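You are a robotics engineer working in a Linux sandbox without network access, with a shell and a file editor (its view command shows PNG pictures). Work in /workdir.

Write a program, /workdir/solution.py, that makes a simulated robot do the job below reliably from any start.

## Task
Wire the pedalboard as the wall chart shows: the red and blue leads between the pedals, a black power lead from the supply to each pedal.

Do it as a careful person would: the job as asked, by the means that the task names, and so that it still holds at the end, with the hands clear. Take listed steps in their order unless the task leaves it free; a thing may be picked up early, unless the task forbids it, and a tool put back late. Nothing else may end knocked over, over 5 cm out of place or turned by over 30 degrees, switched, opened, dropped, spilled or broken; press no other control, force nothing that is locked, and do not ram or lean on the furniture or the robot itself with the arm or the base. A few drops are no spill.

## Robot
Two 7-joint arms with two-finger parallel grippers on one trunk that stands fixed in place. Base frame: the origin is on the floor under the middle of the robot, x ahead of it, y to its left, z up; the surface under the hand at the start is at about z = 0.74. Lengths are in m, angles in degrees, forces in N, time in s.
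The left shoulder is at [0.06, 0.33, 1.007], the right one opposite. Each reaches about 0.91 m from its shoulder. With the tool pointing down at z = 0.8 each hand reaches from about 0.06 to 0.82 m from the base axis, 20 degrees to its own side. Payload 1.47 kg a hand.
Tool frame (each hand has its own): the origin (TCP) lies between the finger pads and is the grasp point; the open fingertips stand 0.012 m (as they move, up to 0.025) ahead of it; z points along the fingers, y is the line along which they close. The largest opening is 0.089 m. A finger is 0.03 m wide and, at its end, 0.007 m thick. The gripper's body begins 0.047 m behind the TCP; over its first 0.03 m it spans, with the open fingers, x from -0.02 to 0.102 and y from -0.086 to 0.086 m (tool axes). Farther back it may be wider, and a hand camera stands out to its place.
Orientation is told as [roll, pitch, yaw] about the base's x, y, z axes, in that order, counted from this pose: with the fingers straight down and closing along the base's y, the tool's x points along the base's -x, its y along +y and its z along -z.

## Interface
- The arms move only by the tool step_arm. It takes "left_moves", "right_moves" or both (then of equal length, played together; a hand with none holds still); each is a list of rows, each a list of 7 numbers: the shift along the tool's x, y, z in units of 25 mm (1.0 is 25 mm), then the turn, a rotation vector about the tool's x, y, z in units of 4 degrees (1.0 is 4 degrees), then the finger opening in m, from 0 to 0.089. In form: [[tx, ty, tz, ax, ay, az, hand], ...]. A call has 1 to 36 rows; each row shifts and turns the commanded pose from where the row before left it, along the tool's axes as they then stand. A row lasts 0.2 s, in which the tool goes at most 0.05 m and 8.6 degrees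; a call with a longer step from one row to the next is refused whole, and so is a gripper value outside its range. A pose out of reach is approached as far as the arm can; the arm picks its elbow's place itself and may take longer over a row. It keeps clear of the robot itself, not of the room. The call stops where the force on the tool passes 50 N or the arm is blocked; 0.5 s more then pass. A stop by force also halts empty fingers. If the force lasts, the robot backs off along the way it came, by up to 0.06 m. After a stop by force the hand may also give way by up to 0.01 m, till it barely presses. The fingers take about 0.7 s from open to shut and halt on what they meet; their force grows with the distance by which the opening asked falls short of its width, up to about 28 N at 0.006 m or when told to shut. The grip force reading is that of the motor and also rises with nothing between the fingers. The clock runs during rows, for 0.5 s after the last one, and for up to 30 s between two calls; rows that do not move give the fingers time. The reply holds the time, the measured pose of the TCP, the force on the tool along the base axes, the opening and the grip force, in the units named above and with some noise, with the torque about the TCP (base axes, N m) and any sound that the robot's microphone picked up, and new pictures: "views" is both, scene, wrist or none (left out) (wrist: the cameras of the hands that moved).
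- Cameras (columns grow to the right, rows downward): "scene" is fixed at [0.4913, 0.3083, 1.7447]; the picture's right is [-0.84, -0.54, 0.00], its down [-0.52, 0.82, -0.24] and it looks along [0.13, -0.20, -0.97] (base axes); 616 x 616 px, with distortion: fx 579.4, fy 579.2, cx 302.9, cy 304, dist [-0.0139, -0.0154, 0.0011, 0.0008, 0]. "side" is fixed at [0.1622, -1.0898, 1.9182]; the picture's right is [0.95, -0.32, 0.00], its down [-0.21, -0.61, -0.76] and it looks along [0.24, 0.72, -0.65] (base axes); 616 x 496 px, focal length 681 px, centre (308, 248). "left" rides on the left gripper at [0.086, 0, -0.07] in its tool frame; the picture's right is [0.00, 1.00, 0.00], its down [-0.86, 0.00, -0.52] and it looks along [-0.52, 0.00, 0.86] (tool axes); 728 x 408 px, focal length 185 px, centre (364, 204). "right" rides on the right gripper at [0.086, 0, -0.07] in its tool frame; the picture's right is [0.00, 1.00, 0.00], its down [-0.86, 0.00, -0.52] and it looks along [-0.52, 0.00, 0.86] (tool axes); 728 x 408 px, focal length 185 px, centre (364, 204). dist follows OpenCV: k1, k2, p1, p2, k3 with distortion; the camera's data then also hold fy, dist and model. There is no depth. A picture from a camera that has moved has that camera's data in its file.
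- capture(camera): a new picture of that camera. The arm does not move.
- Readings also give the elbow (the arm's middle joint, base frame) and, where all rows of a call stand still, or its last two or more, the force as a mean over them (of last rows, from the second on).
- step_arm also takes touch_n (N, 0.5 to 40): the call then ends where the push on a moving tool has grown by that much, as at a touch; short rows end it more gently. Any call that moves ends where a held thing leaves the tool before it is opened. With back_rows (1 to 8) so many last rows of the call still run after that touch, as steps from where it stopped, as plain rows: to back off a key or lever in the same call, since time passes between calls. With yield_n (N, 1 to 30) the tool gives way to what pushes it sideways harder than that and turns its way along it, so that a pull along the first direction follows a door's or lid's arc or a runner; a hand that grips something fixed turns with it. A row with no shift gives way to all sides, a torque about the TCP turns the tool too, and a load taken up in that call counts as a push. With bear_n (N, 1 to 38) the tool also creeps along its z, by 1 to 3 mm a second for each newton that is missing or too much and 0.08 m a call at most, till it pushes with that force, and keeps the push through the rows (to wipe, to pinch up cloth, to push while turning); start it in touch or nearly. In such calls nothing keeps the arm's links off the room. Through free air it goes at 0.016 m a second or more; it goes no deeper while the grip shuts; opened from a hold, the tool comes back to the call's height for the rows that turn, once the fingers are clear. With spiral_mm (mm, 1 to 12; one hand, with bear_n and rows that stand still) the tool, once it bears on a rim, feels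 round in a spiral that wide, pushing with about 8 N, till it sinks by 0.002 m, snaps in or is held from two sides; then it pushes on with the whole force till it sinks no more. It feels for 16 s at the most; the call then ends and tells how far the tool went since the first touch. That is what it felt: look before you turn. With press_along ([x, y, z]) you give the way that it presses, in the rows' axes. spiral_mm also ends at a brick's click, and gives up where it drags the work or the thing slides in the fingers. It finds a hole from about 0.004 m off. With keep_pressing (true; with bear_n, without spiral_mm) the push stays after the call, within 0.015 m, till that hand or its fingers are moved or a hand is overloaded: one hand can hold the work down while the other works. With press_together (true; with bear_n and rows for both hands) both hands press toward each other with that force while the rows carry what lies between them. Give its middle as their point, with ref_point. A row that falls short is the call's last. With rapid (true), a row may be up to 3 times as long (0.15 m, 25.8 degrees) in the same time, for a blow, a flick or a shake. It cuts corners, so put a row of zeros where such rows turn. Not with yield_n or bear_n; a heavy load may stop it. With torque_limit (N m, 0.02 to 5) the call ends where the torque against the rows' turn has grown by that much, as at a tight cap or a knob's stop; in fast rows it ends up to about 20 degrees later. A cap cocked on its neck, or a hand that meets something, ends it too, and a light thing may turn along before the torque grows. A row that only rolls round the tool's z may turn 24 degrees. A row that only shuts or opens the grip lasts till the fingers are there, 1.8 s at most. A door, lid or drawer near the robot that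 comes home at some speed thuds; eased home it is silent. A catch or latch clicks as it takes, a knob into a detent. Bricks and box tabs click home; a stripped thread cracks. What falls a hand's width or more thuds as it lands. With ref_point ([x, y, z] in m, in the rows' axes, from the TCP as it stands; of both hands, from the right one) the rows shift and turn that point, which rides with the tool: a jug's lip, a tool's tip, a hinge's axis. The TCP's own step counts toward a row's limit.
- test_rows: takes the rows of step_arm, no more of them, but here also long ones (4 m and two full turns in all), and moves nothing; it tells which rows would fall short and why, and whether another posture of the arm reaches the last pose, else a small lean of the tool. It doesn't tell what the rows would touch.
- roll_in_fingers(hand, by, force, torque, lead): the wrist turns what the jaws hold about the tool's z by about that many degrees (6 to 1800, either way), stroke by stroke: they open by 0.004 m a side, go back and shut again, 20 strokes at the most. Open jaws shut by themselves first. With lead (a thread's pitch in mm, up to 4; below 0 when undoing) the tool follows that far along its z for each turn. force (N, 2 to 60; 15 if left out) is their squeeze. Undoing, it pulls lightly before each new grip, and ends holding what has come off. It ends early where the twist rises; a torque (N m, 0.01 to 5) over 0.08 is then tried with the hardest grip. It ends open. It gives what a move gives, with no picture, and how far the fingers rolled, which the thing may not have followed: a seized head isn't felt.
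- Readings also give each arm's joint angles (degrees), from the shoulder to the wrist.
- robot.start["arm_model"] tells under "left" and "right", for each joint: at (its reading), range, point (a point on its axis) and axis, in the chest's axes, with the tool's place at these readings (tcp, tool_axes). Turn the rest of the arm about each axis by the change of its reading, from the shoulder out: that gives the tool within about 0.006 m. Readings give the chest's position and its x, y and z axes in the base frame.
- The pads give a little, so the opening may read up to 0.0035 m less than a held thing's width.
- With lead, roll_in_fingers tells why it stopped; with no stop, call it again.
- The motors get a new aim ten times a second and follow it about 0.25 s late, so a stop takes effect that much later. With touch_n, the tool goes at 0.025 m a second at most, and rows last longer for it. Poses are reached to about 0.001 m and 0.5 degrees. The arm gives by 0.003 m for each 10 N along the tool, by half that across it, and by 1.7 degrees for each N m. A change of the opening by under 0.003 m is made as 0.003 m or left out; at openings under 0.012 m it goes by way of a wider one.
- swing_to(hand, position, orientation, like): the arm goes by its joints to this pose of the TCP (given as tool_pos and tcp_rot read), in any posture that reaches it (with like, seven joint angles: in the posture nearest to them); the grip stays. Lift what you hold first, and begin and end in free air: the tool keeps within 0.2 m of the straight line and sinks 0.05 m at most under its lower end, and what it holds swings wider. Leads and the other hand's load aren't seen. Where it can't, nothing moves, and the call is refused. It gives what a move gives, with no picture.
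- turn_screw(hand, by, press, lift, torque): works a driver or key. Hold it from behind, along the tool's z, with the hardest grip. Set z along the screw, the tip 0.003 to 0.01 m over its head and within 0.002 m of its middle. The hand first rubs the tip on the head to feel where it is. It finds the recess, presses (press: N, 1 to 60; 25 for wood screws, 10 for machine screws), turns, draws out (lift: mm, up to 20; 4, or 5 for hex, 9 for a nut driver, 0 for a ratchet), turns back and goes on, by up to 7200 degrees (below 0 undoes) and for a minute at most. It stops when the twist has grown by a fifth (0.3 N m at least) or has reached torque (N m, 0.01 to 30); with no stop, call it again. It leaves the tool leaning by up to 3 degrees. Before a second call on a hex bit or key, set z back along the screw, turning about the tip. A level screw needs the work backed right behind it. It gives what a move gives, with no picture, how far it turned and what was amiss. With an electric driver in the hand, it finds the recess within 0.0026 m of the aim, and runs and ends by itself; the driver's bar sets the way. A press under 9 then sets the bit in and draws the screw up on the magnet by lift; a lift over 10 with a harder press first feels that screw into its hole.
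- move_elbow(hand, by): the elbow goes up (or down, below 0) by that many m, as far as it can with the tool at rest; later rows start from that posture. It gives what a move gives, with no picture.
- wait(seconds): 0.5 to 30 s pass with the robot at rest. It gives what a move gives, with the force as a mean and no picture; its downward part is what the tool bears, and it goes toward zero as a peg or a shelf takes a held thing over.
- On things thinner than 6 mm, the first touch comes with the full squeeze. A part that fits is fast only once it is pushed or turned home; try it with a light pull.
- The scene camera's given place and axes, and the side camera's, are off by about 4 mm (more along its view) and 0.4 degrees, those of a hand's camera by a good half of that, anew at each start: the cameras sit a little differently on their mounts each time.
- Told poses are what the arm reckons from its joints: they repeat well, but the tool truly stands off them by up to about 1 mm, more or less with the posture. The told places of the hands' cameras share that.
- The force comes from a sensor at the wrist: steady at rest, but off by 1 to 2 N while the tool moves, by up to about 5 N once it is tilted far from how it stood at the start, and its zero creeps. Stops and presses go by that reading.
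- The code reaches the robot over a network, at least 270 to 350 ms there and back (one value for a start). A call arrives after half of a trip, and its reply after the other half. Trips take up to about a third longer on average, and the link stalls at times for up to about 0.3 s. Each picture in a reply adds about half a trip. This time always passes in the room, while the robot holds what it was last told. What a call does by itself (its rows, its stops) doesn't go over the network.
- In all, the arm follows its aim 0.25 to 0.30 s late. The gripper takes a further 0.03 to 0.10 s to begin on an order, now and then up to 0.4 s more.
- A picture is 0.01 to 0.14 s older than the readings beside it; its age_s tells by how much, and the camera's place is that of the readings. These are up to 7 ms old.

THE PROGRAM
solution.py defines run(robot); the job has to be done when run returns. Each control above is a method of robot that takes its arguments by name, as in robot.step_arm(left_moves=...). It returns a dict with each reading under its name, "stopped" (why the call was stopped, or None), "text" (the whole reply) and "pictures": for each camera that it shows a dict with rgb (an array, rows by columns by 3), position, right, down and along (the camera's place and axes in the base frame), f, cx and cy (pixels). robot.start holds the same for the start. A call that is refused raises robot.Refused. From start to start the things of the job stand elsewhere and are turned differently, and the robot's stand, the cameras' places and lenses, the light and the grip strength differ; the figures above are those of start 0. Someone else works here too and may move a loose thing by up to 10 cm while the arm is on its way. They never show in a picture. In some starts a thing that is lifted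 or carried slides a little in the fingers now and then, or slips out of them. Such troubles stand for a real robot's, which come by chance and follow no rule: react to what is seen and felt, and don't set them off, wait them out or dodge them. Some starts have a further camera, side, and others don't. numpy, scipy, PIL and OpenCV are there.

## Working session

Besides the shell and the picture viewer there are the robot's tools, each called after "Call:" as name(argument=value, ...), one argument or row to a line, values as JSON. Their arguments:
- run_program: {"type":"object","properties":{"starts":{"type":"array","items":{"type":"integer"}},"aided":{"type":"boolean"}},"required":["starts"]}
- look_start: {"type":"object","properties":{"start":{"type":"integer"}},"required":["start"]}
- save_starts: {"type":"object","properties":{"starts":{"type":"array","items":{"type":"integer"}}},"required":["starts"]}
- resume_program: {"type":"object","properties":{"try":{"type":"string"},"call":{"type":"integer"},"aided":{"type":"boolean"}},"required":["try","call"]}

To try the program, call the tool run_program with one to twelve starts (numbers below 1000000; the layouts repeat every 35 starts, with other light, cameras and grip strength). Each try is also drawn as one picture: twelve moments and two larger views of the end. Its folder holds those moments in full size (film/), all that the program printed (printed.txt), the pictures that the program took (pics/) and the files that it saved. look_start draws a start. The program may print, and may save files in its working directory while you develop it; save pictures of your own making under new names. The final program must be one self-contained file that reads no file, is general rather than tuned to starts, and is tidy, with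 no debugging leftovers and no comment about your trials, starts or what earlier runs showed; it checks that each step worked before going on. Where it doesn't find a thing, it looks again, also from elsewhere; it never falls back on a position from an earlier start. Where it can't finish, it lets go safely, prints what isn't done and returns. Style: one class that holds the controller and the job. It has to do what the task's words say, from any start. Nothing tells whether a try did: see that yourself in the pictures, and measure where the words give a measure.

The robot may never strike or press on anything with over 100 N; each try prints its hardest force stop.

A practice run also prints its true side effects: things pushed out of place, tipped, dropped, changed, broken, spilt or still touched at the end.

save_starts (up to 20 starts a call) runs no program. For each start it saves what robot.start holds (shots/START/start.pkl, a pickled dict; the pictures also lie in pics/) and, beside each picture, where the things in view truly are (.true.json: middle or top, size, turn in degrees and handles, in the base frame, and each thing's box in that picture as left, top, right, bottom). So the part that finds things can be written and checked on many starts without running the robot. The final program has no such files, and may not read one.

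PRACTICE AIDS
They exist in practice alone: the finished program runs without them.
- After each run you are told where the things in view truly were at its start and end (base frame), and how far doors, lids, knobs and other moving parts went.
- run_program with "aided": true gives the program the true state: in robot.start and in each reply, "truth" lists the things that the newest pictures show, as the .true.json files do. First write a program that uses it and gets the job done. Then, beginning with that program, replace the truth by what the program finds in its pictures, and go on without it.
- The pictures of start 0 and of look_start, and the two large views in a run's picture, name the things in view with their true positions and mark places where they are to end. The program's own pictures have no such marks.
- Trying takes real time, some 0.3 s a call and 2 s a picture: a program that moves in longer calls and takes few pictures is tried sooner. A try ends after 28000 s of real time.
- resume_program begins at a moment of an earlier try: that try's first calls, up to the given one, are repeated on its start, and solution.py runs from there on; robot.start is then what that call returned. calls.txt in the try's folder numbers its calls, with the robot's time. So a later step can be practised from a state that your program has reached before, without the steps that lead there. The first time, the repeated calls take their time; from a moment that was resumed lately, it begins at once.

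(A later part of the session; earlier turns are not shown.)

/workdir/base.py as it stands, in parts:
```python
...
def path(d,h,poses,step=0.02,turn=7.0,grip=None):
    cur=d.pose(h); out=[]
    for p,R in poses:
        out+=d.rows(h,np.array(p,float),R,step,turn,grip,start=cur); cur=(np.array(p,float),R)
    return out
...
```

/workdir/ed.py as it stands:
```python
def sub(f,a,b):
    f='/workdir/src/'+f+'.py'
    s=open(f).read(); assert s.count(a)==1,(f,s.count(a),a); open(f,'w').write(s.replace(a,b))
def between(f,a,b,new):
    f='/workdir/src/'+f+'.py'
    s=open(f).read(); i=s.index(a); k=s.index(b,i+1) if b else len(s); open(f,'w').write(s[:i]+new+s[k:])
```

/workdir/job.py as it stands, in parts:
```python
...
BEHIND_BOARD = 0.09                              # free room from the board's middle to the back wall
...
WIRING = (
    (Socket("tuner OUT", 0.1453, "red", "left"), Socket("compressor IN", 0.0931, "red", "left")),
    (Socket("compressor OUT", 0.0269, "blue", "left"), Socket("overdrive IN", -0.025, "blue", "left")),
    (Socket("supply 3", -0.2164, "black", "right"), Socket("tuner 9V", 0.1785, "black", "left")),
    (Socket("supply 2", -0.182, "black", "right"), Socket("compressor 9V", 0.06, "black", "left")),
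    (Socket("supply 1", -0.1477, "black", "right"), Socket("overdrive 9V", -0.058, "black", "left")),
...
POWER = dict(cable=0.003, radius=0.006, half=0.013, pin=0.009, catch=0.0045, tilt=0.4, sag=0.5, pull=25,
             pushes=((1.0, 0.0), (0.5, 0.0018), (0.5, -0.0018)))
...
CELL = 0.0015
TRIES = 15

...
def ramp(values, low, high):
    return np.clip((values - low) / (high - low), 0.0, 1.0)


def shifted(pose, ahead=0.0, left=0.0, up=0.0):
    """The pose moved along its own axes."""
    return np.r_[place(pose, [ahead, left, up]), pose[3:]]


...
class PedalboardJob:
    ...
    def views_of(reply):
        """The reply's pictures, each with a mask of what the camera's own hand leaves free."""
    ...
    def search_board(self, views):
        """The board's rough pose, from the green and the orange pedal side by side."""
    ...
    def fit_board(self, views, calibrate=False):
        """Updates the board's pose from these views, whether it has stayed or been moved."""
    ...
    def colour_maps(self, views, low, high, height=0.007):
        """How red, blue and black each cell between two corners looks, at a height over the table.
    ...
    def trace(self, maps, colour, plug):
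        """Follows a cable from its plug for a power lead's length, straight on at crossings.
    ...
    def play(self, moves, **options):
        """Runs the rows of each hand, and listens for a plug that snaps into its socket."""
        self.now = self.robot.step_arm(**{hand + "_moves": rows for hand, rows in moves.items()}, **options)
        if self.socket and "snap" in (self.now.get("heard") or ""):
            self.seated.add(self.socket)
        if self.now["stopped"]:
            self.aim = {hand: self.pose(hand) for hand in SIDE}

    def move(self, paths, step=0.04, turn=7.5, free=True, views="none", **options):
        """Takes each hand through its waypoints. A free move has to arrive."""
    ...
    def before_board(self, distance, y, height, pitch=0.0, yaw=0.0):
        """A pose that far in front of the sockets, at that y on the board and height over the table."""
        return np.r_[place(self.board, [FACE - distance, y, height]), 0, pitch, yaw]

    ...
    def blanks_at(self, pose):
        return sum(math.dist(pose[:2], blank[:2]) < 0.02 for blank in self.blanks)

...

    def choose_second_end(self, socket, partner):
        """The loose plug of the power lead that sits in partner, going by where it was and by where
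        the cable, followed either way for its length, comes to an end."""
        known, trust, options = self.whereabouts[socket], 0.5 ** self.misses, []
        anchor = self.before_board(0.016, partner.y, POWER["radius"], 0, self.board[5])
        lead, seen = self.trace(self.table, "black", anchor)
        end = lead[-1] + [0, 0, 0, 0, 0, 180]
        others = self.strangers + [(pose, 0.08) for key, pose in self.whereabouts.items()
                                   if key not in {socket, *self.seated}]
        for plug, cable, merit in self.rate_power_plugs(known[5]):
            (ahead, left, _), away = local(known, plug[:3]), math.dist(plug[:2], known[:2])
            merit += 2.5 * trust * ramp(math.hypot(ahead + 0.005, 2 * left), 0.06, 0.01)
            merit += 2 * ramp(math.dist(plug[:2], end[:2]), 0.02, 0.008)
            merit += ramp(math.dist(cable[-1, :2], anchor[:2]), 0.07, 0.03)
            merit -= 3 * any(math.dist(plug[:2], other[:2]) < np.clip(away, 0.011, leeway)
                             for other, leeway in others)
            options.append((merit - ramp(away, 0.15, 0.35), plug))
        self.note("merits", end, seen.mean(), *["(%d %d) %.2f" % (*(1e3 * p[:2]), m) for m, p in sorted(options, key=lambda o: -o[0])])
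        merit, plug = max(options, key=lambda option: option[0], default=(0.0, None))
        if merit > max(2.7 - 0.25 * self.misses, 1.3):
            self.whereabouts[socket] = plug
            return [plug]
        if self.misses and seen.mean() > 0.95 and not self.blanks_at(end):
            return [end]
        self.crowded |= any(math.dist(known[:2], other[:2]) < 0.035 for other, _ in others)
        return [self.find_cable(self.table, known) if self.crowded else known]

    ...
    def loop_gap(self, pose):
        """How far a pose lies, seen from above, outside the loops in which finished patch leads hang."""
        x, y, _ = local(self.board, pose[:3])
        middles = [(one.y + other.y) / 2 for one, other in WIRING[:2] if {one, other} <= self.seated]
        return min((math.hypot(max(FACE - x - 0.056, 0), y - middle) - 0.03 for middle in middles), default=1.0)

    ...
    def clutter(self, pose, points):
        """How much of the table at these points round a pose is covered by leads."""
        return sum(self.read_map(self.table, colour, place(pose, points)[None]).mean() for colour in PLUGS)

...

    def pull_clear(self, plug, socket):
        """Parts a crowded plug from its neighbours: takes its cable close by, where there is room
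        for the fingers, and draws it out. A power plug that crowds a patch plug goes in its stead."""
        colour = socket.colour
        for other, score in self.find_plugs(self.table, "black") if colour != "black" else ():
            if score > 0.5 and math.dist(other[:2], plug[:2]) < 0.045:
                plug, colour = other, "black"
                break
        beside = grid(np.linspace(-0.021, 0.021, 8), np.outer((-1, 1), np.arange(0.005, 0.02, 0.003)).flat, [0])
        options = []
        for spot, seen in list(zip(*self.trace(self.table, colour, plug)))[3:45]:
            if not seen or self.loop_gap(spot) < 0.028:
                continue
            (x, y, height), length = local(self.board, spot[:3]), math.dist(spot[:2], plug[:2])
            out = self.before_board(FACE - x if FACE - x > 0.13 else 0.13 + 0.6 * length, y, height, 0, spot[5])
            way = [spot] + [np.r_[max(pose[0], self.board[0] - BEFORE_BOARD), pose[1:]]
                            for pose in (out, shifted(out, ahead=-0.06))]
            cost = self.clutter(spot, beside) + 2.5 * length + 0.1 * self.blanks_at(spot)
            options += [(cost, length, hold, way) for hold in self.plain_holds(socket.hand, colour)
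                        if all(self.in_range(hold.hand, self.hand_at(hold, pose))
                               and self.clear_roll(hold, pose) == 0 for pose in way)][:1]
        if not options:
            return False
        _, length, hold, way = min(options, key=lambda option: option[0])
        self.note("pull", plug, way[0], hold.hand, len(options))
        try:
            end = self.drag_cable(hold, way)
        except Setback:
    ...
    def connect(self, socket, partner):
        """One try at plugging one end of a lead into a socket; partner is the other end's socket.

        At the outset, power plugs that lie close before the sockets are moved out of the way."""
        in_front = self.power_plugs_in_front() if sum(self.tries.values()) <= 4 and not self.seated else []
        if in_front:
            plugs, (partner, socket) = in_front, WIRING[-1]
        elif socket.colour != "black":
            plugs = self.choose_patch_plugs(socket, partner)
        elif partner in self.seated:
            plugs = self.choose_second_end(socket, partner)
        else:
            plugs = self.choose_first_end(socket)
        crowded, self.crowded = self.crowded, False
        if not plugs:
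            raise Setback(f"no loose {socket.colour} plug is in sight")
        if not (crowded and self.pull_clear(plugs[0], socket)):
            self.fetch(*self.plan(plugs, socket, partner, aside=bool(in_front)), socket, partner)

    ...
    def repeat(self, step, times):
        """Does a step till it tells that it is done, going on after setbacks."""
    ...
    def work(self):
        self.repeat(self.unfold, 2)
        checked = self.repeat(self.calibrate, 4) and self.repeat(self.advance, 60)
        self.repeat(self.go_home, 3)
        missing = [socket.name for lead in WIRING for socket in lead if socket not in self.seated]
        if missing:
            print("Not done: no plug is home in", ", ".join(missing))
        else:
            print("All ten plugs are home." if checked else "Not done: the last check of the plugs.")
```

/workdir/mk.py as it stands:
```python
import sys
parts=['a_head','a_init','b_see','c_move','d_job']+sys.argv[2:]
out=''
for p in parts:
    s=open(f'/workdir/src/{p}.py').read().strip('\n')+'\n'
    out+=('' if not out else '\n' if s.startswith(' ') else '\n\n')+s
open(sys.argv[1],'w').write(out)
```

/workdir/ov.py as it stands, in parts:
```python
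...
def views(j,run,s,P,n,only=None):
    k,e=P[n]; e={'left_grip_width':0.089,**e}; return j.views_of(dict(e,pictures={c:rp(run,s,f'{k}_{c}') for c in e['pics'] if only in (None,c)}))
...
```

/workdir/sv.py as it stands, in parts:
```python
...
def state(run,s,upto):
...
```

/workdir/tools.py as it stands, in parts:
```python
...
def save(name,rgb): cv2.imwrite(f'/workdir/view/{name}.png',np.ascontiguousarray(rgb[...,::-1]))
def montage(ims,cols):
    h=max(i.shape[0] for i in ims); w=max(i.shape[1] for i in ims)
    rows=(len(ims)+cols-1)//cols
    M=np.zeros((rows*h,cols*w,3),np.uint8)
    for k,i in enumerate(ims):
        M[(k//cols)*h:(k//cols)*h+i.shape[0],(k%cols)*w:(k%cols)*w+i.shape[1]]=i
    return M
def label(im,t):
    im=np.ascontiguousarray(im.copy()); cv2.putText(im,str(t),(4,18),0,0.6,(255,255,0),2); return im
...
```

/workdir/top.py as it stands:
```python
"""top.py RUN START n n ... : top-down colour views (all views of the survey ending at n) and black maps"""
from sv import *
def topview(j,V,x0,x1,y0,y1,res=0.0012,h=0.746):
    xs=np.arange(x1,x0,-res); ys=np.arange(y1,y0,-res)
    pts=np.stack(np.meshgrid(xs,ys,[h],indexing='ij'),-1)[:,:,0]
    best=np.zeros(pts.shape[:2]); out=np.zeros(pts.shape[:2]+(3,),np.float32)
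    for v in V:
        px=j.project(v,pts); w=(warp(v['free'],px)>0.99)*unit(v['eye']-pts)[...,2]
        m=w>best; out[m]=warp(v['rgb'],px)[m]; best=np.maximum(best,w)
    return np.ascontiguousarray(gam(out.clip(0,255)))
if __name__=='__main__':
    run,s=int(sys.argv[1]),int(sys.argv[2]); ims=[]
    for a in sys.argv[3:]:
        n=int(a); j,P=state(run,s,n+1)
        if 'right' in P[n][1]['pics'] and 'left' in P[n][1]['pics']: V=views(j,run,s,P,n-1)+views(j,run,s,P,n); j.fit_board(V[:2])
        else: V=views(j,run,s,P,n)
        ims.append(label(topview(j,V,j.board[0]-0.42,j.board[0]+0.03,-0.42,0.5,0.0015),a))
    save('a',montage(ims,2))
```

View /workdir/view/a.png

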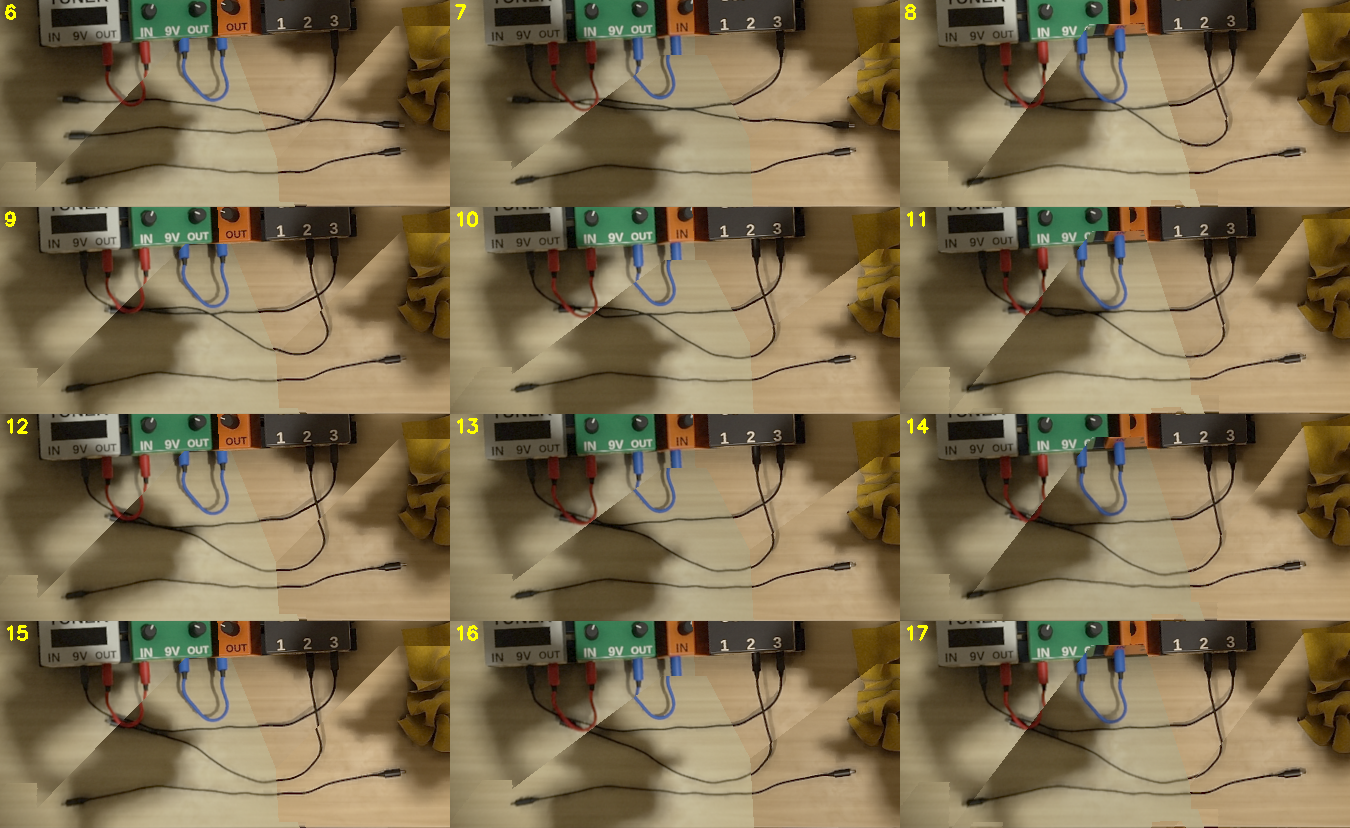

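```bash
cd /workdir; cat sv.py | head -60; cat > pc.py <<'E'
"""pc.py RUN START i... : where pull_clear would pinch, for the compressor's loose plug in a run without logs"""
from top import *
import os,inspect
run,s=int(sys.argv[1]),int(sys.argv[2]); d=f'runs/{run:03d}_start{s}/pics/'
K=sorted({f.split('_')[0] for f in os.listdir(d)},key=int)
both=[k for k in K if os.path.exists(d+k+'_left.png') and os.path.exists(d+k+'_right.png')]
j=J()
def V(k): return j.views_of(dict(left_grip_width=0.089,right_grip_width=0.089,pictures={c:rp(run,s,f'{k}_{c}') for c in ('left','right')}))
j.board=j.search_board(V(both[0])); j.fit_board(V(both[1])+V(both[2]),True); j.back_wall=j.board[0]+BEHIND_BOARD
pairs=list(zip(both[3::2],both[4::2])); ims=[]
partner,socket=WIRING[3]
j.seated={k for l in WIRING[:3] for k in l}|{partner}; j.socket=socket; j.strangers=[]; j.blanks=[]; j.misses=0
j.note=lambda *a:None
known=np.array([0.532,0.283,0.746,0,0,85.])
for i in map(int,sys.argv[3:]):
    W=V(pairs[i][0])+V(pairs[i][1]); j.fit_board(W[:2])
    j.table=j.colour_maps(W,(j.board[0]-0.4,-0.5),(j.board[0]+0.05,0.56))
    j.whereabouts={socket:known}; j.crowded=True
    plug=known=j.choose_second_end(socket,partner)[0]
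    got=[]
    def drag(hold,way): got.append((hold,way)); return way[-1][:2]
    j.drag_cable=drag
    j.pull_clear(plug,socket,*([partner] if 'partner' in inspect.signature(j.pull_clear).parameters else []))
    x1,y1,res=j.board[0]-0.04,0.4,0.0008
    im=topview(j,W,j.board[0]-0.31,x1,-0.1,y1,res)
    px=lambda p:(int((y1-p[1])/res),int((x1-p[0])/res))
    anchor=j.before_board(0.016,partner.y,0.006,0,j.board[5])
    fw=j.trace(j.table,'black',anchor)[0]
    for p in j.trace(j.table,'black',plug)[0][::2]: cv2.circle(im,px(p),1,(255,255,0),-1)
    for p in fw[1::2]: cv2.circle(im,px(p),1,(0,255,255),-1)
    cv2.circle(im,px(plug),7,(0,255,0),1)
    if got:
        w=got[0][1]; cv2.polylines(im,[np.array([px(p) for p in w])],False,(255,0,255),1); cv2.circle(im,px(w[0]),6,(255,0,255),2)
    print(i,np.round(plug[[0,1,5]],3),'fw end off %.3f'%math.dist(fw[-1,:2],plug[:2]),'nearest %.3f'%np.linalg.norm(fw[:,:2]-plug[:2],axis=1).min(),got and (got[0][0].hand,np.round(got[0][1][0][[0,1,5]],3)))
    ims.append(label(im,str(i)))
save('a',montage(ims,2))
E
python pc.py 48 350030 9 11 13 15 18 22
```

```text
from ov import *
import sys
def state(run,s,upto):
    j=J(); P=picsof(run,s); ks=list(P)
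    j.board=j.search_board(views(j,run,s,P,0)); j.fit_board(views(j,run,s,P,ks[1])+views(j,run,s,P,ks[2]),True)
    names=[]
    for l in open(f'runs/{run:03d}_start{s}/notes.txt'):
        w=l.split()
        if w[2]=='socket' and int(w[0])<upto: names.append(' '.join(w[3:]))
    S={x.name:x for p in WIRING for x in p}
    j.seated={S[n] for n in names if n!=names[-1]}
    return j,P
def show(j,maps,plugs=()):
    im=(np.dstack([maps['red']+maps['black'],maps['black'],maps['blue']+maps['black']]).clip(0,1)*255).astype('u1')
    im=np.ascontiguousarray(im)
    for p,sc in plugs:
        a=((p[:2]-maps['corner'])/CELL)[::-1]; b=((place(p,[0.035,0,0])[:2]-maps['corner'])/CELL)[::-1]
        cv2.line(im,tuple(a.astype(int)),tuple(b.astype(int)),(0,255,0))
    return np.ascontiguousarray(im[::-1,::-1])
if __name__=='__main__':
    run,s=int(sys.argv[1]),int(sys.argv[2]); ims=[]
    for a in sys.argv[3:]:
        n,col=a.split(':'); n=int(n)
        j,P=state(run,s,n); V=views(j,run,s,P,n-1)+views(j,run,s,P,n); j.fit_board(V)
        maps=j.colour_maps(V,(j.board[0]-0.45,-0.5),(j.board[0]+0.05,0.56)); F=j.find_plugs(maps,col)
        print(n,[(np.round(p[[0,1,5]]*[1e3,1e3,1]).tolist(),round(float(sc),2)) for p,sc in F])
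        ims+=[show(j,maps,F),gam(V[2 if V[2]['name']=='left' else 3]['rgb'].astype('u1'))[:333]]
    save('a',montage(ims,2))
9 [ 0.54  0.28 90.  ] fw end off 0.007 nearest 0.007 ('left', array([ 0.54,  0.21, 96.  ]))
11 [ 0.54  0.29 96.  ] fw end off 0.008 nearest 0.007 ('left', array([ 0.54,  0.19, 84.  ]))
13 [ 0.54  0.28 84.  ] fw end off 0.004 nearest 0.004 ('left', array([ 0.53,  0.22, 78.  ]))
15 [ 0.55  0.27 54.  ] fw end off 0.011 nearest 0.001 ('left', array([ 0.51,  0.17, 72.  ]))
18 [ 0.54  0.29 72.  ] fw end off 0.003 nearest 0.003 ('left', array([ 0.51,  0.19, 72.  ]))
22 [ 0.55  0.26 54.  ] fw end off 0.118 nearest 0.118 ('left', array([ 0.5 ,  0.18, 60.  ]))
```

View /workdir/view/a.png

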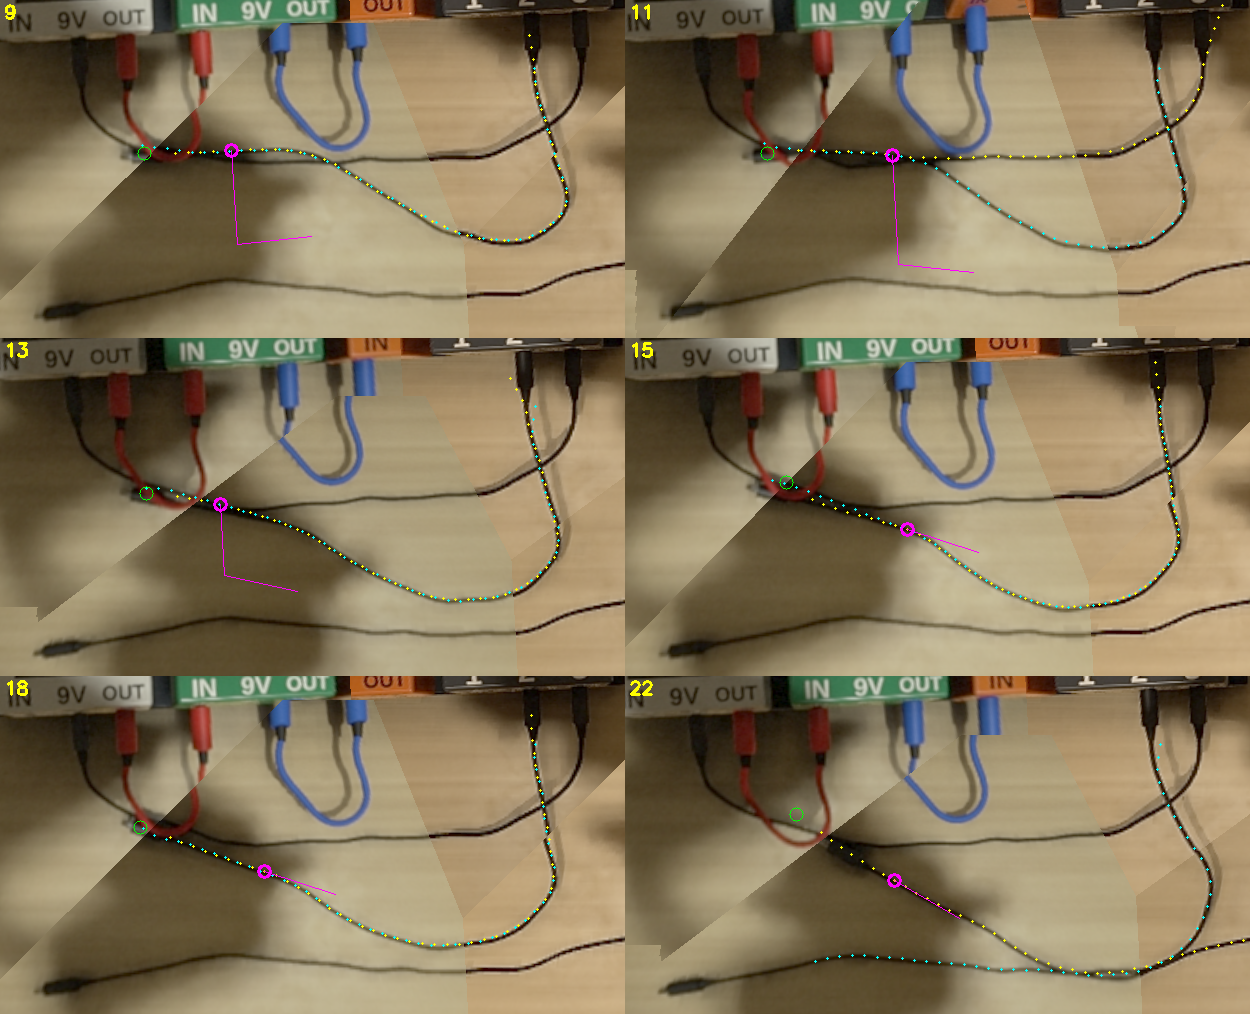

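```bash
cd /workdir; for f in runs/0[34]*/notes.txt; do if grep -q "pulling" $f; then echo "$f"; grep -E " (pulling|pulled) |cable is" $f | cut -c1-110; fi; done | tail -90
```

```text
572 t=1428 pulling 0.0027
574 t=1433 pulled [46.8 -55.2 11.2 -0.2 -0.1 -0.0] 0.0027
runs/035_start373/notes.txt
213 t=510 pulling [0.6 0.1 -1.0 0.1 0.0 0.2]
214 t=512 pulling 0.0033
217 t=522 pulled [-0.3 0.2 12.0 0.1 0.0 -0.4] 0.0033
runs/035_start382/notes.txt
260 t=609 pulling [0.2 -0.1 -1.0 -0.1 0.0 -0.0]
261 t=611 pulling 0.0047
263 t=613 pulled [139.1 9.5 6.0 0.3 0.6 -0.5] 0.0044
277 t=654 pulling [0.3 -0.7 -1.0 0.0 -0.2 0.1]
278 t=656 pulling 0.0039
280 t=658 pulled [138.7 16.1 3.8 0.6 1.2 -0.4] 0.0036
294 t=696 pulling [0.3 -0.9 2.2 0.1 0.2 -0.2]
295 t=698 pulling 0.0029
298 t=709 pulled [-0.3 -0.7 10.6 -0.2 -0.2 0.1] 0.0029
329 t=786 pulling [0.7 0.4 2.2 0.1 -0.1 -0.3]
330 t=788 pulling 0.0031
333 t=799 pulled [-0.2 -1.7 11.6 0.1 -0.1 0.2] 0.0031
runs/036_start325/notes.txt
247 t=611 pulling [-0.0 -0.4 -1.5 -0.2 0.1 0.1]
248 t=612 pulling 0.0020
250 t=619 pulled [-1.4 -0.8 11.6 -0.2 0.1 0.1] 0.0020
runs/036_start339/notes.txt
538 t=1278 pulling [0.1 0.3 -0.5 0.0 0.2 0.0]
539 t=1284 pulling 0.0053
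541 t=1291 pulled [-0.6 -0.4 11.6 -0.1 -0.3 0.0] 0.0053
568 t=1364 pulling [0.1 -0.0 -1.0 -0.1 0.1 0.1]
569 t=1365 pulling 0.0032
571 t=1371 pulled [-0.2 -0.7 11.7 -0.1 0.1 0.0] 0.0032
590 t=1422 pulling [0.2 -0.6 -0.2 -0.2 -0.1 0.0]
591 t=1424 pulling 0.0032
593 t=1430 pulled [0.4 0.9 12.5 0.0 -0.2 0.0] 0.0032
612 t=1482 pulling [0.4 -0.0 -0.6 0.0 0.2 0.0]
613 t=1483 pulling 0.0032
615 t=1489 pulled [-1.3 -0.7 12.0 -0.1 -0.3 0.0] 0.0032
634 t=1542 pulling [-0.5 -0.8 -0.3 0.0 0.3 -0.1]
635 t=1543 pulling 0.0032
637 t=1549 pulled [-1.0 -0.9 13.2 0.0 -0.3 -0.1] 0.0032
runs/036_start401/notes.txt
214 t=494 pulling [0.0 -0.2 -0.5 0.0 0.1 0.0]
215 t=495 pulling 0.0027
217 t=501 pulled [0.1 -0.2 11.7 0.0 0.1 0.0] 0.0027
236 t=551 pulling [0.2 0.3 -1.0 -0.1 -0.1 0.1]
237 t=552 pulling 0.0031
239 t=558 pulled [0.3 -1.0 11.5 -0.1 -0.1 0.1] 0.0031
runs/041_start468/notes.txt
221 t=552 pulling [-0.0 0.3 -0.8 -0.1 0.0 -0.1]
222 t=553 pulling 0.0024
224 t=559 pulled [-0.3 -0.4 12.4 -0.1 -0.1 -0.1] 0.0020
264 t=656 pulling [0.3 0.2 -1.4 0.0 0.3 0.1]
265 t=658 pulling 0.0032
267 t=664 pulled [0.1 -0.2 11.4 0.0 0.2 0.1] 0.0032
292 t=728 pulling [0.7 -0.6 -0.1 -0.1 0.3 0.1]
293 t=730 pulling 0.0032
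295 t=736 pulled [0.5 0.1 12.4 0.1 0.0 -0.4] 0.0032
runs/041_start476/notes.txt
50 t=141 pulling [0.8 -0.1 1.7 0.1 0.2 0.0]
51 t=142 pulling 0.0044
54 t=153 pulled [-1.3 2.3 10.8 0.1 -0.3 0.0] 0.0044
runs/042_start541/notes.txt
223 t=529 pulling [-0.1 0.1 2.3 0.3 0.0 0.0]
224 t=530 pulling 0.0020
226 t=536 pulled [0.1 0.0 11.5 -0.4 0.0 0.0] 0.0020
runs/042_start556/notes.txt
311 t=744 pulling [-0.0 -0.0 -0.6 0.0 -0.1 0.1]
312 t=746 pulling 0.0023
314 t=752 pulled [-0.0 -0.2 11.4 0.1 0.0 0.1] 0.0023
436 t=1082 pulling [0.4 -0.1 -0.6 0.1 0.0 0.2]
437 t=1084 pulling 0.0029
439 t=1087 pulled [76.7 -47.1 12.6 0.1 0.0 0.2] 0.0029
460 t=1146 pulling [0.0 -0.7 -0.8 0.0 -0.1 0.1]
461 t=1147 pulling 0.0029
463 t=1150 pulled [137.3 -36.3 11.7 -0.1 -0.1 0.1] 0.0029
runs/042_start568/notes.txt
207 t=510 pulling [-0.4 -1.2 2.3 0.2 0.1 0.3]
208 t=512 pulling 0.0000
227 t=565 pulling [-0.5 0.0 -1.1 0.2 -0.1 0.0]
228 t=566 pulling 0.0033
231 t=582 pulled [-0.2 0.7 11.9 0.2 -0.1 -0.1] 0.0033
250 t=636 pulling [0.3 0.5 1.4 0.0 -0.1 -0.0]
251 t=638 pulling 0.0022
253 t=644 pulled [0.3 -1.1 11.9 0.0 -0.1 -0.1] 0.0022
runs/045_start721/notes.txt
166 t=413 pulling [1.3 -0.1 2.1 -0.2 0.0 0.0]
167 t=415 pulling 0.0036
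169 t=417 pulled [107.9 53.3 11.3 -0.2 -0.1 -0.2] 0.0036
202 t=505 pulling [-0.1 -1.0 -0.9 0.0 -0.1 0.0]
203 t=507 pulling 0.0036
205 t=509 pulled [116.7 59.3 9.2 0.1 0.1 -0.1] 0.0036
```

```bash
cd /workdir; cp -r src src_v13; python - <<'E'
from ed import *
sub('d_job','''    def choose_second_end(self, socket, partner):
''','''    def lead_from(self, socket):
        """The cable of the power plug in a socket, as trace gives it."""
        return self.trace(self.table, "black", self.before_board(0.016, socket.y, POWER["radius"], 0, self.board[5]))

    def choose_second_end(self, socket, partner):
''')
sub('d_job','''        return self.trace(self.table, "black", self.before_board(0.016, socket.y, POWER["radius"], 0, self.board[5]))
''','''        plug = self.before_board(0.016, socket.y, POWER["radius"], 0, self.board[5])
        return self.trace(self.table, "black", plug)
''')
sub('d_job','''        anchor = self.before_board(0.016, partner.y, POWER["radius"], 0, self.board[5])
        lead, seen = self.trace(self.table, "black", anchor)
        end = lead[-1] + [0, 0, 0, 0, 0, 180]
''','''        lead, seen = self.lead_from(partner)
        anchor, end = self.before_board(0.016, partner.y, 0), lead[-1] + [0, 0, 0, 0, 0, 180]
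''')
sub('d_job','''    def pull_clear(self, plug, socket):
''','''    def cable_behind(self, plug, colour, partner):
        """Poses, facing a plug, on the nearer part of its cable, clear of the patch leads' loops.

        A power lead that hangs in the supply is followed from there, where it lies apart from others."""
        cable, seen = self.trace(self.table, colour, plug)
        if colour == partner.colour == "black" and partner in self.seated:
            lead, lead_seen = self.lead_from(partner)
            if math.dist(lead[-1, :2], plug[:2]) < 0.03:
                cable, seen = lead[-6::-1] + [0, 0, 0, 0, 0, 180], lead_seen[-6::-1]
        return [spot for spot in cable[3:45][seen[3:45]] if self.loop_gap(spot) > 0.028]

    def pull_clear(self, plug, socket, partner):
''')
sub('d_job','''        """Parts a crowded plug from its neighbours: takes its cable close by, where there is room
        for the fingers, and draws it out. A power plug that crowds a patch plug goes in its stead."""
''','''        """Parts a crowded plug from its neighbours: takes its cable close by, where there is room
        for the fingers and no finished lead runs alongside, and draws it out.

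        A power plug that crowds a patch plug goes in its stead."""
''')
sub('d_job','''        options = []
        for spot, seen in list(zip(*self.trace(self.table, colour, plug)))[3:45]:
            if not seen or self.loop_gap(spot) < 0.028:
                continue
''','''        finished = [self.lead_from(one)[0][:, :2] for one, other in WIRING[2:] if {one, other} <= self.seated]
        options = []
        for spot in self.cable_behind(plug, colour, partner):
''')
sub('d_job','''            cost = self.clutter(spot, beside) + 2.5 * length + 0.1 * self.blanks_at(spot)
''','''            cost = self.clutter(spot, beside) + 2.5 * length + 0.1 * self.blanks_at(spot)
            cost += sum(0.3 * ramp(np.hypot(*(lead - spot[:2]).T).min(), 0.034, 0.018) for lead in finished)
''')
sub('d_job','''            if self.now["stopped"]:
                self.move({hand: [self.aim[hand] + np.r_[0.02''','''            if self.now["stopped"]:
                self.blanks.append(low)
                self.move({hand: [self.aim[hand] + np.r_[0.02''')
sub('d_job','self.pull_clear(plugs[0], socket))','self.pull_clear(plugs[0], socket, partner))')
sub('d_job','self.repeat(self.advance, 60)','self.repeat(self.advance, 80)')
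sub('a_head','TRIES = 15','TRIES = 20')
E
python mk.py job.py; python pc.py 48 350030 9 11 13 15 18 22
```

```text
9 [ 0.54  0.28 90.  ] fw end off 0.007 nearest 0.007 ('left', array([ 0.5 ,  0.08, 60.36]))
11 [ 0.54  0.29 96.  ] fw end off 0.008 nearest 0.007 ('left', array([ 0.5 ,  0.11, 54.4 ]))
13 [ 0.54  0.28 84.  ] fw end off 0.004 nearest 0.004 ('left', array([ 0.49,  0.14, 54.35]))
15 [ 0.55  0.27 54.  ] fw end off 0.011 nearest 0.001 ('left', array([ 0.49,  0.15, 54.38]))
18 [ 0.54  0.29 72.  ] fw end off 0.003 nearest 0.003 ('left', array([ 0.49,  0.16, 60.35]))
22 [ 0.55  0.26 54.  ] fw end off 0.118 nearest 0.118 ('left', array([ 0.49,  0.18, 60.  ]))
```

View /workdir/view/a.png

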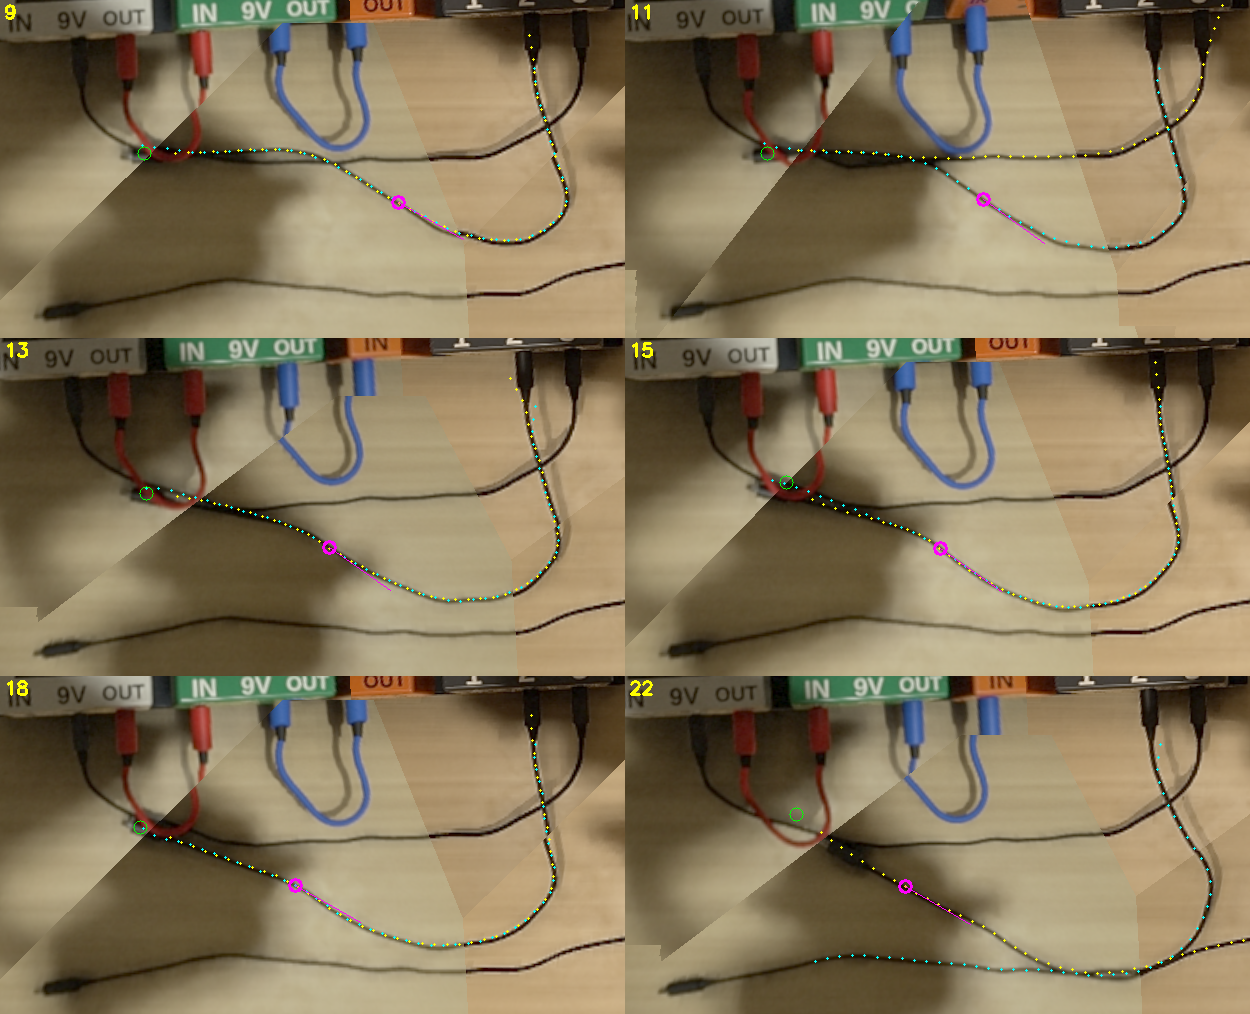

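```bash
cd /workdir; python - <<'E'
from ed import *
sub('d_job','''                            for pose in (out, shifted(out, ahead=-0.06))]
''','''                            for pose in (out, shifted(out, ahead=-0.06 - 0.03 * ramp(length, 0.1, 0.2)))]
''')
E
python mk.py job.py; grep -h " pull " runs/04*/notes.txt | head -3; cat > pc2.py <<'E'
"""the logged pulls, old spot (blue) against the present choice (magenta)"""
from top import *
import glob,re
ims=[]
S={x.name:x for p in WIRING for x in p}
for f in sorted(glob.glob('runs/04*/notes.txt'))+sorted(glob.glob('runs/03[56]*/notes.txt')):
    run,s=map(int,re.findall(r'(\d+)_start(\d+)',f)[0]); name=None; done=set()
    for l in open(f):
        w=l.split()
        if w[2]=='socket': name=' '.join(w[3:])
        if w[2]!='pull' or name in done: continue
        done.add(name)
        n=int(w[0]); A=[np.array(list(map(float,a.split()))) for a in re.findall(r'\[([^\]]*)\]',l)]
        plug,old=[np.r_[a[:3]/1e3,a[3:]] for a in A[:2]]
        j,P=state(run,s,n+1)
        try: V=views(j,run,s,P,n-1)+views(j,run,s,P,n); j.fit_board(V[:2])
        except Exception as e: print('skip',f,n,repr(e)); continue
        j.back_wall=j.board[0]+BEHIND_BOARD; j.blanks=[]; j.whereabouts={}; j.note=lambda *a:None
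        socket=j.socket=S[name]; partner=[k for p in WIRING if socket in p for k in p if k!=socket][0]
        j.table=j.colour_maps(V,(j.board[0]-0.4,-0.5),(j.board[0]+0.05,0.56))
        got=[]
        def drag(hold,way): got.append((hold,way)); return way[-1][:2]
        j.drag_cable=drag; j.pull_clear(plug,socket,partner)
        x1,y1,res=j.board[0]-0.04,min(plug[1]+0.2,0.48),0.0013
        im=topview(j,V,j.board[0]-0.32,x1,y1-0.56,y1,res)[:215,:430].copy()
        px=lambda p:(int((y1-p[1])/res),int((x1-p[0])/res))
        cv2.circle(im,px(plug),7,(0,255,0),1); cv2.circle(im,px(old),8,(0,200,255),1)
        if got:
            wv=got[0][1]; cv2.polylines(im,[np.array([px(p) for p in wv])],False,(255,0,255),1); cv2.circle(im,px(wv[0]),4,(255,0,255),2)
        ims.append(label(im,f'{s} {name}'))
print(len(ims)); save('a',montage(ims[:15],3))
E
python pc2.py
```

```text
218 t=542 pull [428.0 281.5 746.0 0.0 0.0 114.0] [441.6 233.7 746.0 0.0 0.0 99.0] left 27
261 t=646 pull [436.3 239.5 746.0 0.0 0.0 96.0] [441.2 194.8 746.0 0.0 0.0 96.0] left 27
289 t=717 pull [454.5 154.7 746.0 0.0 0.0 78.2] [445.5 115.8 746.0 0.0 0.0 78.2] left 27
14
```

View /workdir/view/a.png

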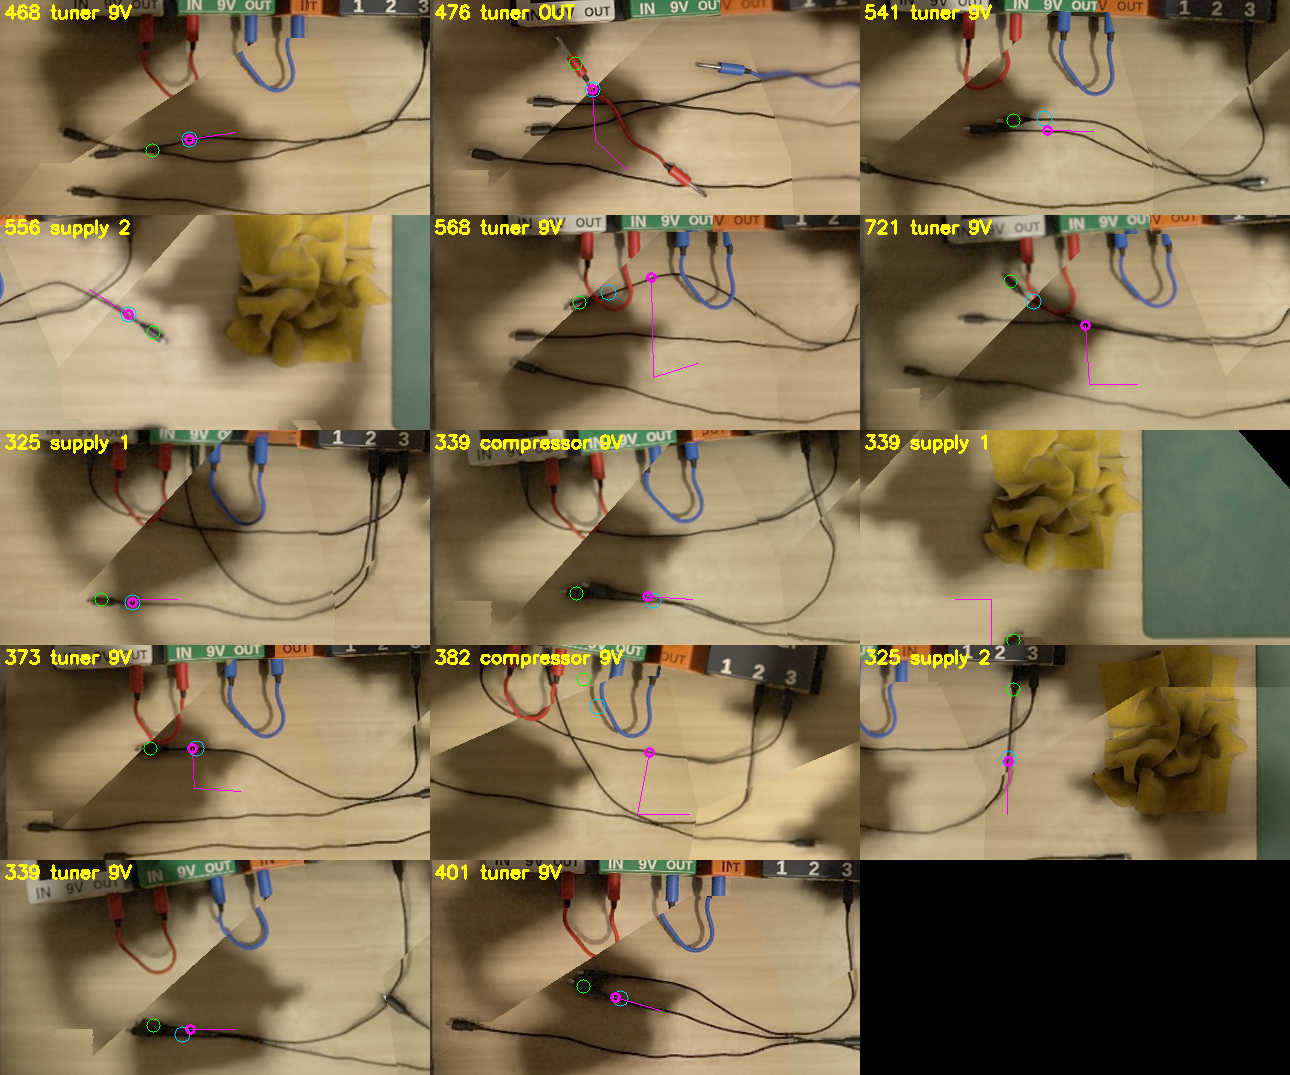

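```bash
cd /workdir; python - <<'E'
from ed import *
sub('d_job','''            if math.dist(lead[-1, :2], plug[:2]) < 0.03:
''','''            if np.hypot(*(lead[-15:-3] - cable[3]).T[:2]).min() < 0.007:
''')
sub('d_job','''        A power lead that hangs in the supply is followed from there, where it lies apart from others."""
''','''        A power lead is followed from its socket in the supply, if that trace does end at the plug."""
''')
E
python mk.py job.py; python pc.py 48 350030 9 11 13 15 18 22; cp view/a.png view/b.png; python pc2.py; grep -n "def cable_behind" -A52 src/d_job.py
```

```text
9 [ 0.54  0.28 90.  ] fw end off 0.007 nearest 0.007 ('left', array([ 0.5 ,  0.08, 60.36]))
11 [ 0.54  0.29 96.  ] fw end off 0.008 nearest 0.007 ('left', array([ 0.5 ,  0.11, 54.4 ]))
13 [ 0.54  0.28 84.  ] fw end off 0.004 nearest 0.004 ('left', array([ 0.49,  0.14, 54.35]))
15 [ 0.55  0.27 54.  ] fw end off 0.011 nearest 0.001 ('left', array([ 0.49,  0.15, 54.38]))
18 [ 0.54  0.29 72.  ] fw end off 0.003 nearest 0.003 ('left', array([ 0.49,  0.16, 60.35]))
22 [ 0.55  0.26 54.  ] fw end off 0.118 nearest 0.118 ('left', array([ 0.49,  0.18, 60.  ]))
14
386:    def cable_behind(self, plug, colour, partner):
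387-        """Poses, facing a plug, on the nearer part of its cable, clear of the patch leads' loops.
388-
389-        A power lead is followed from its socket in the supply, if that trace does end at the plug."""
390-        cable, seen = self.trace(self.table, colour, plug)
391-        if colour == partner.colour == "black" and partner in self.seated:
392-            lead, lead_seen = self.lead_from(partner)
393-            if np.hypot(*(lead[-15:-3] - cable[3]).T[:2]).min() < 0.007:
394-                cable, seen = lead[-6::-1] + [0, 0, 0, 0, 0, 180], lead_seen[-6::-1]
395-        return [spot for spot in cable[3:45][seen[3:45]] if self.loop_gap(spot) > 0.028]
396-
397-    def pull_clear(self, plug, socket, partner):
398-        """Parts a crowded plug from its neighbours: takes its cable close by, where there is room
399-        for the fingers and no finished lead runs alongside, and draws it out.
400-
401-        A power plug that crowds a patch plug goes in its stead."""
402-        colour = socket.colour
403-        for other, score in self.find_plugs(self.table, "black") if colour != "black" else ():
404-            if score > 0.5 and math.dist(other[:2], plug[:2]) < 0.045:
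405-                plug, colour = other, "black"
406-                break
407-        beside = grid(np.linspace(-0.021, 0.021, 8), np.outer((-1, 1), np.arange(0.005, 0.02, 0.003)).flat, [0])
408-        finished = [self.lead_from(one)[0][:, :2] for one, other in WIRING[2:] if {one, other} <= self.seated]
409-        options = []
410-        for spot in self.cable_behind(plug, colour, partner):
411-            (x, y, height), length = local(self.board, spot[:3]), math.dist(spot[:2], plug[:2])
412-            out = self.before_board(FACE - x if FACE - x > 0.13 else 0.13 + 0.6 * length, y, height, 0, spot[5])
413-            way = [spot] + [np.r_[max(pose[0], self.board[0] - BEFORE_BOARD), pose[1:]]
414-                            for pose in (out, shifted(out, ahead=-0.06 - 0.03 * ramp(length, 0.1, 0.2)))]
415-            cost = self.clutter(spot, beside) + 2.5 * length + 0.1 * self.blanks_at(spot)
416-            cost += sum(0.3 * ramp(np.hypot(*(lead - spot[:2]).T).min(), 0.034, 0.018) for lead in finished)
417-            options += [(cost, length, hold, way) for hold in self.plain_holds(socket.hand, colour)
418-                        if all(self.in_range(hold.hand, self.hand_at(hold, pose))
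419-                               and self.clear_roll(hold, pose) == 0 for pose in way)][:1]
420-        if not options:
421-            return False
422-        _, length, hold, way = min(options, key=lambda option: option[0])
423-        self.note("pull", plug, way[0], hold.hand, len(options))
424-        try:
425-            end = self.drag_cable(hold, way)
426-        except Setback:
427-            self.blanks.append(way[0])
428-            raise
429-        toward = unit(plug[:2] - end)
430-        heading = math.degrees(math.atan2(toward[1], toward[0]))
431-        self.whereabouts[self.socket], self.misses = np.r_[end + length * toward, plug[2], 0, 0, heading], 0
432-        return True
433-
434-    def drag_cable(self, hold, way):
435-        """Grips a cable at the first pose and drags it gently through the others; gives where it ends."""
436-        hand = hold.hand
437-        low, *way = (self.hand_at(hold, pose) for pose in way)
438-        self.make_room(hand)
```

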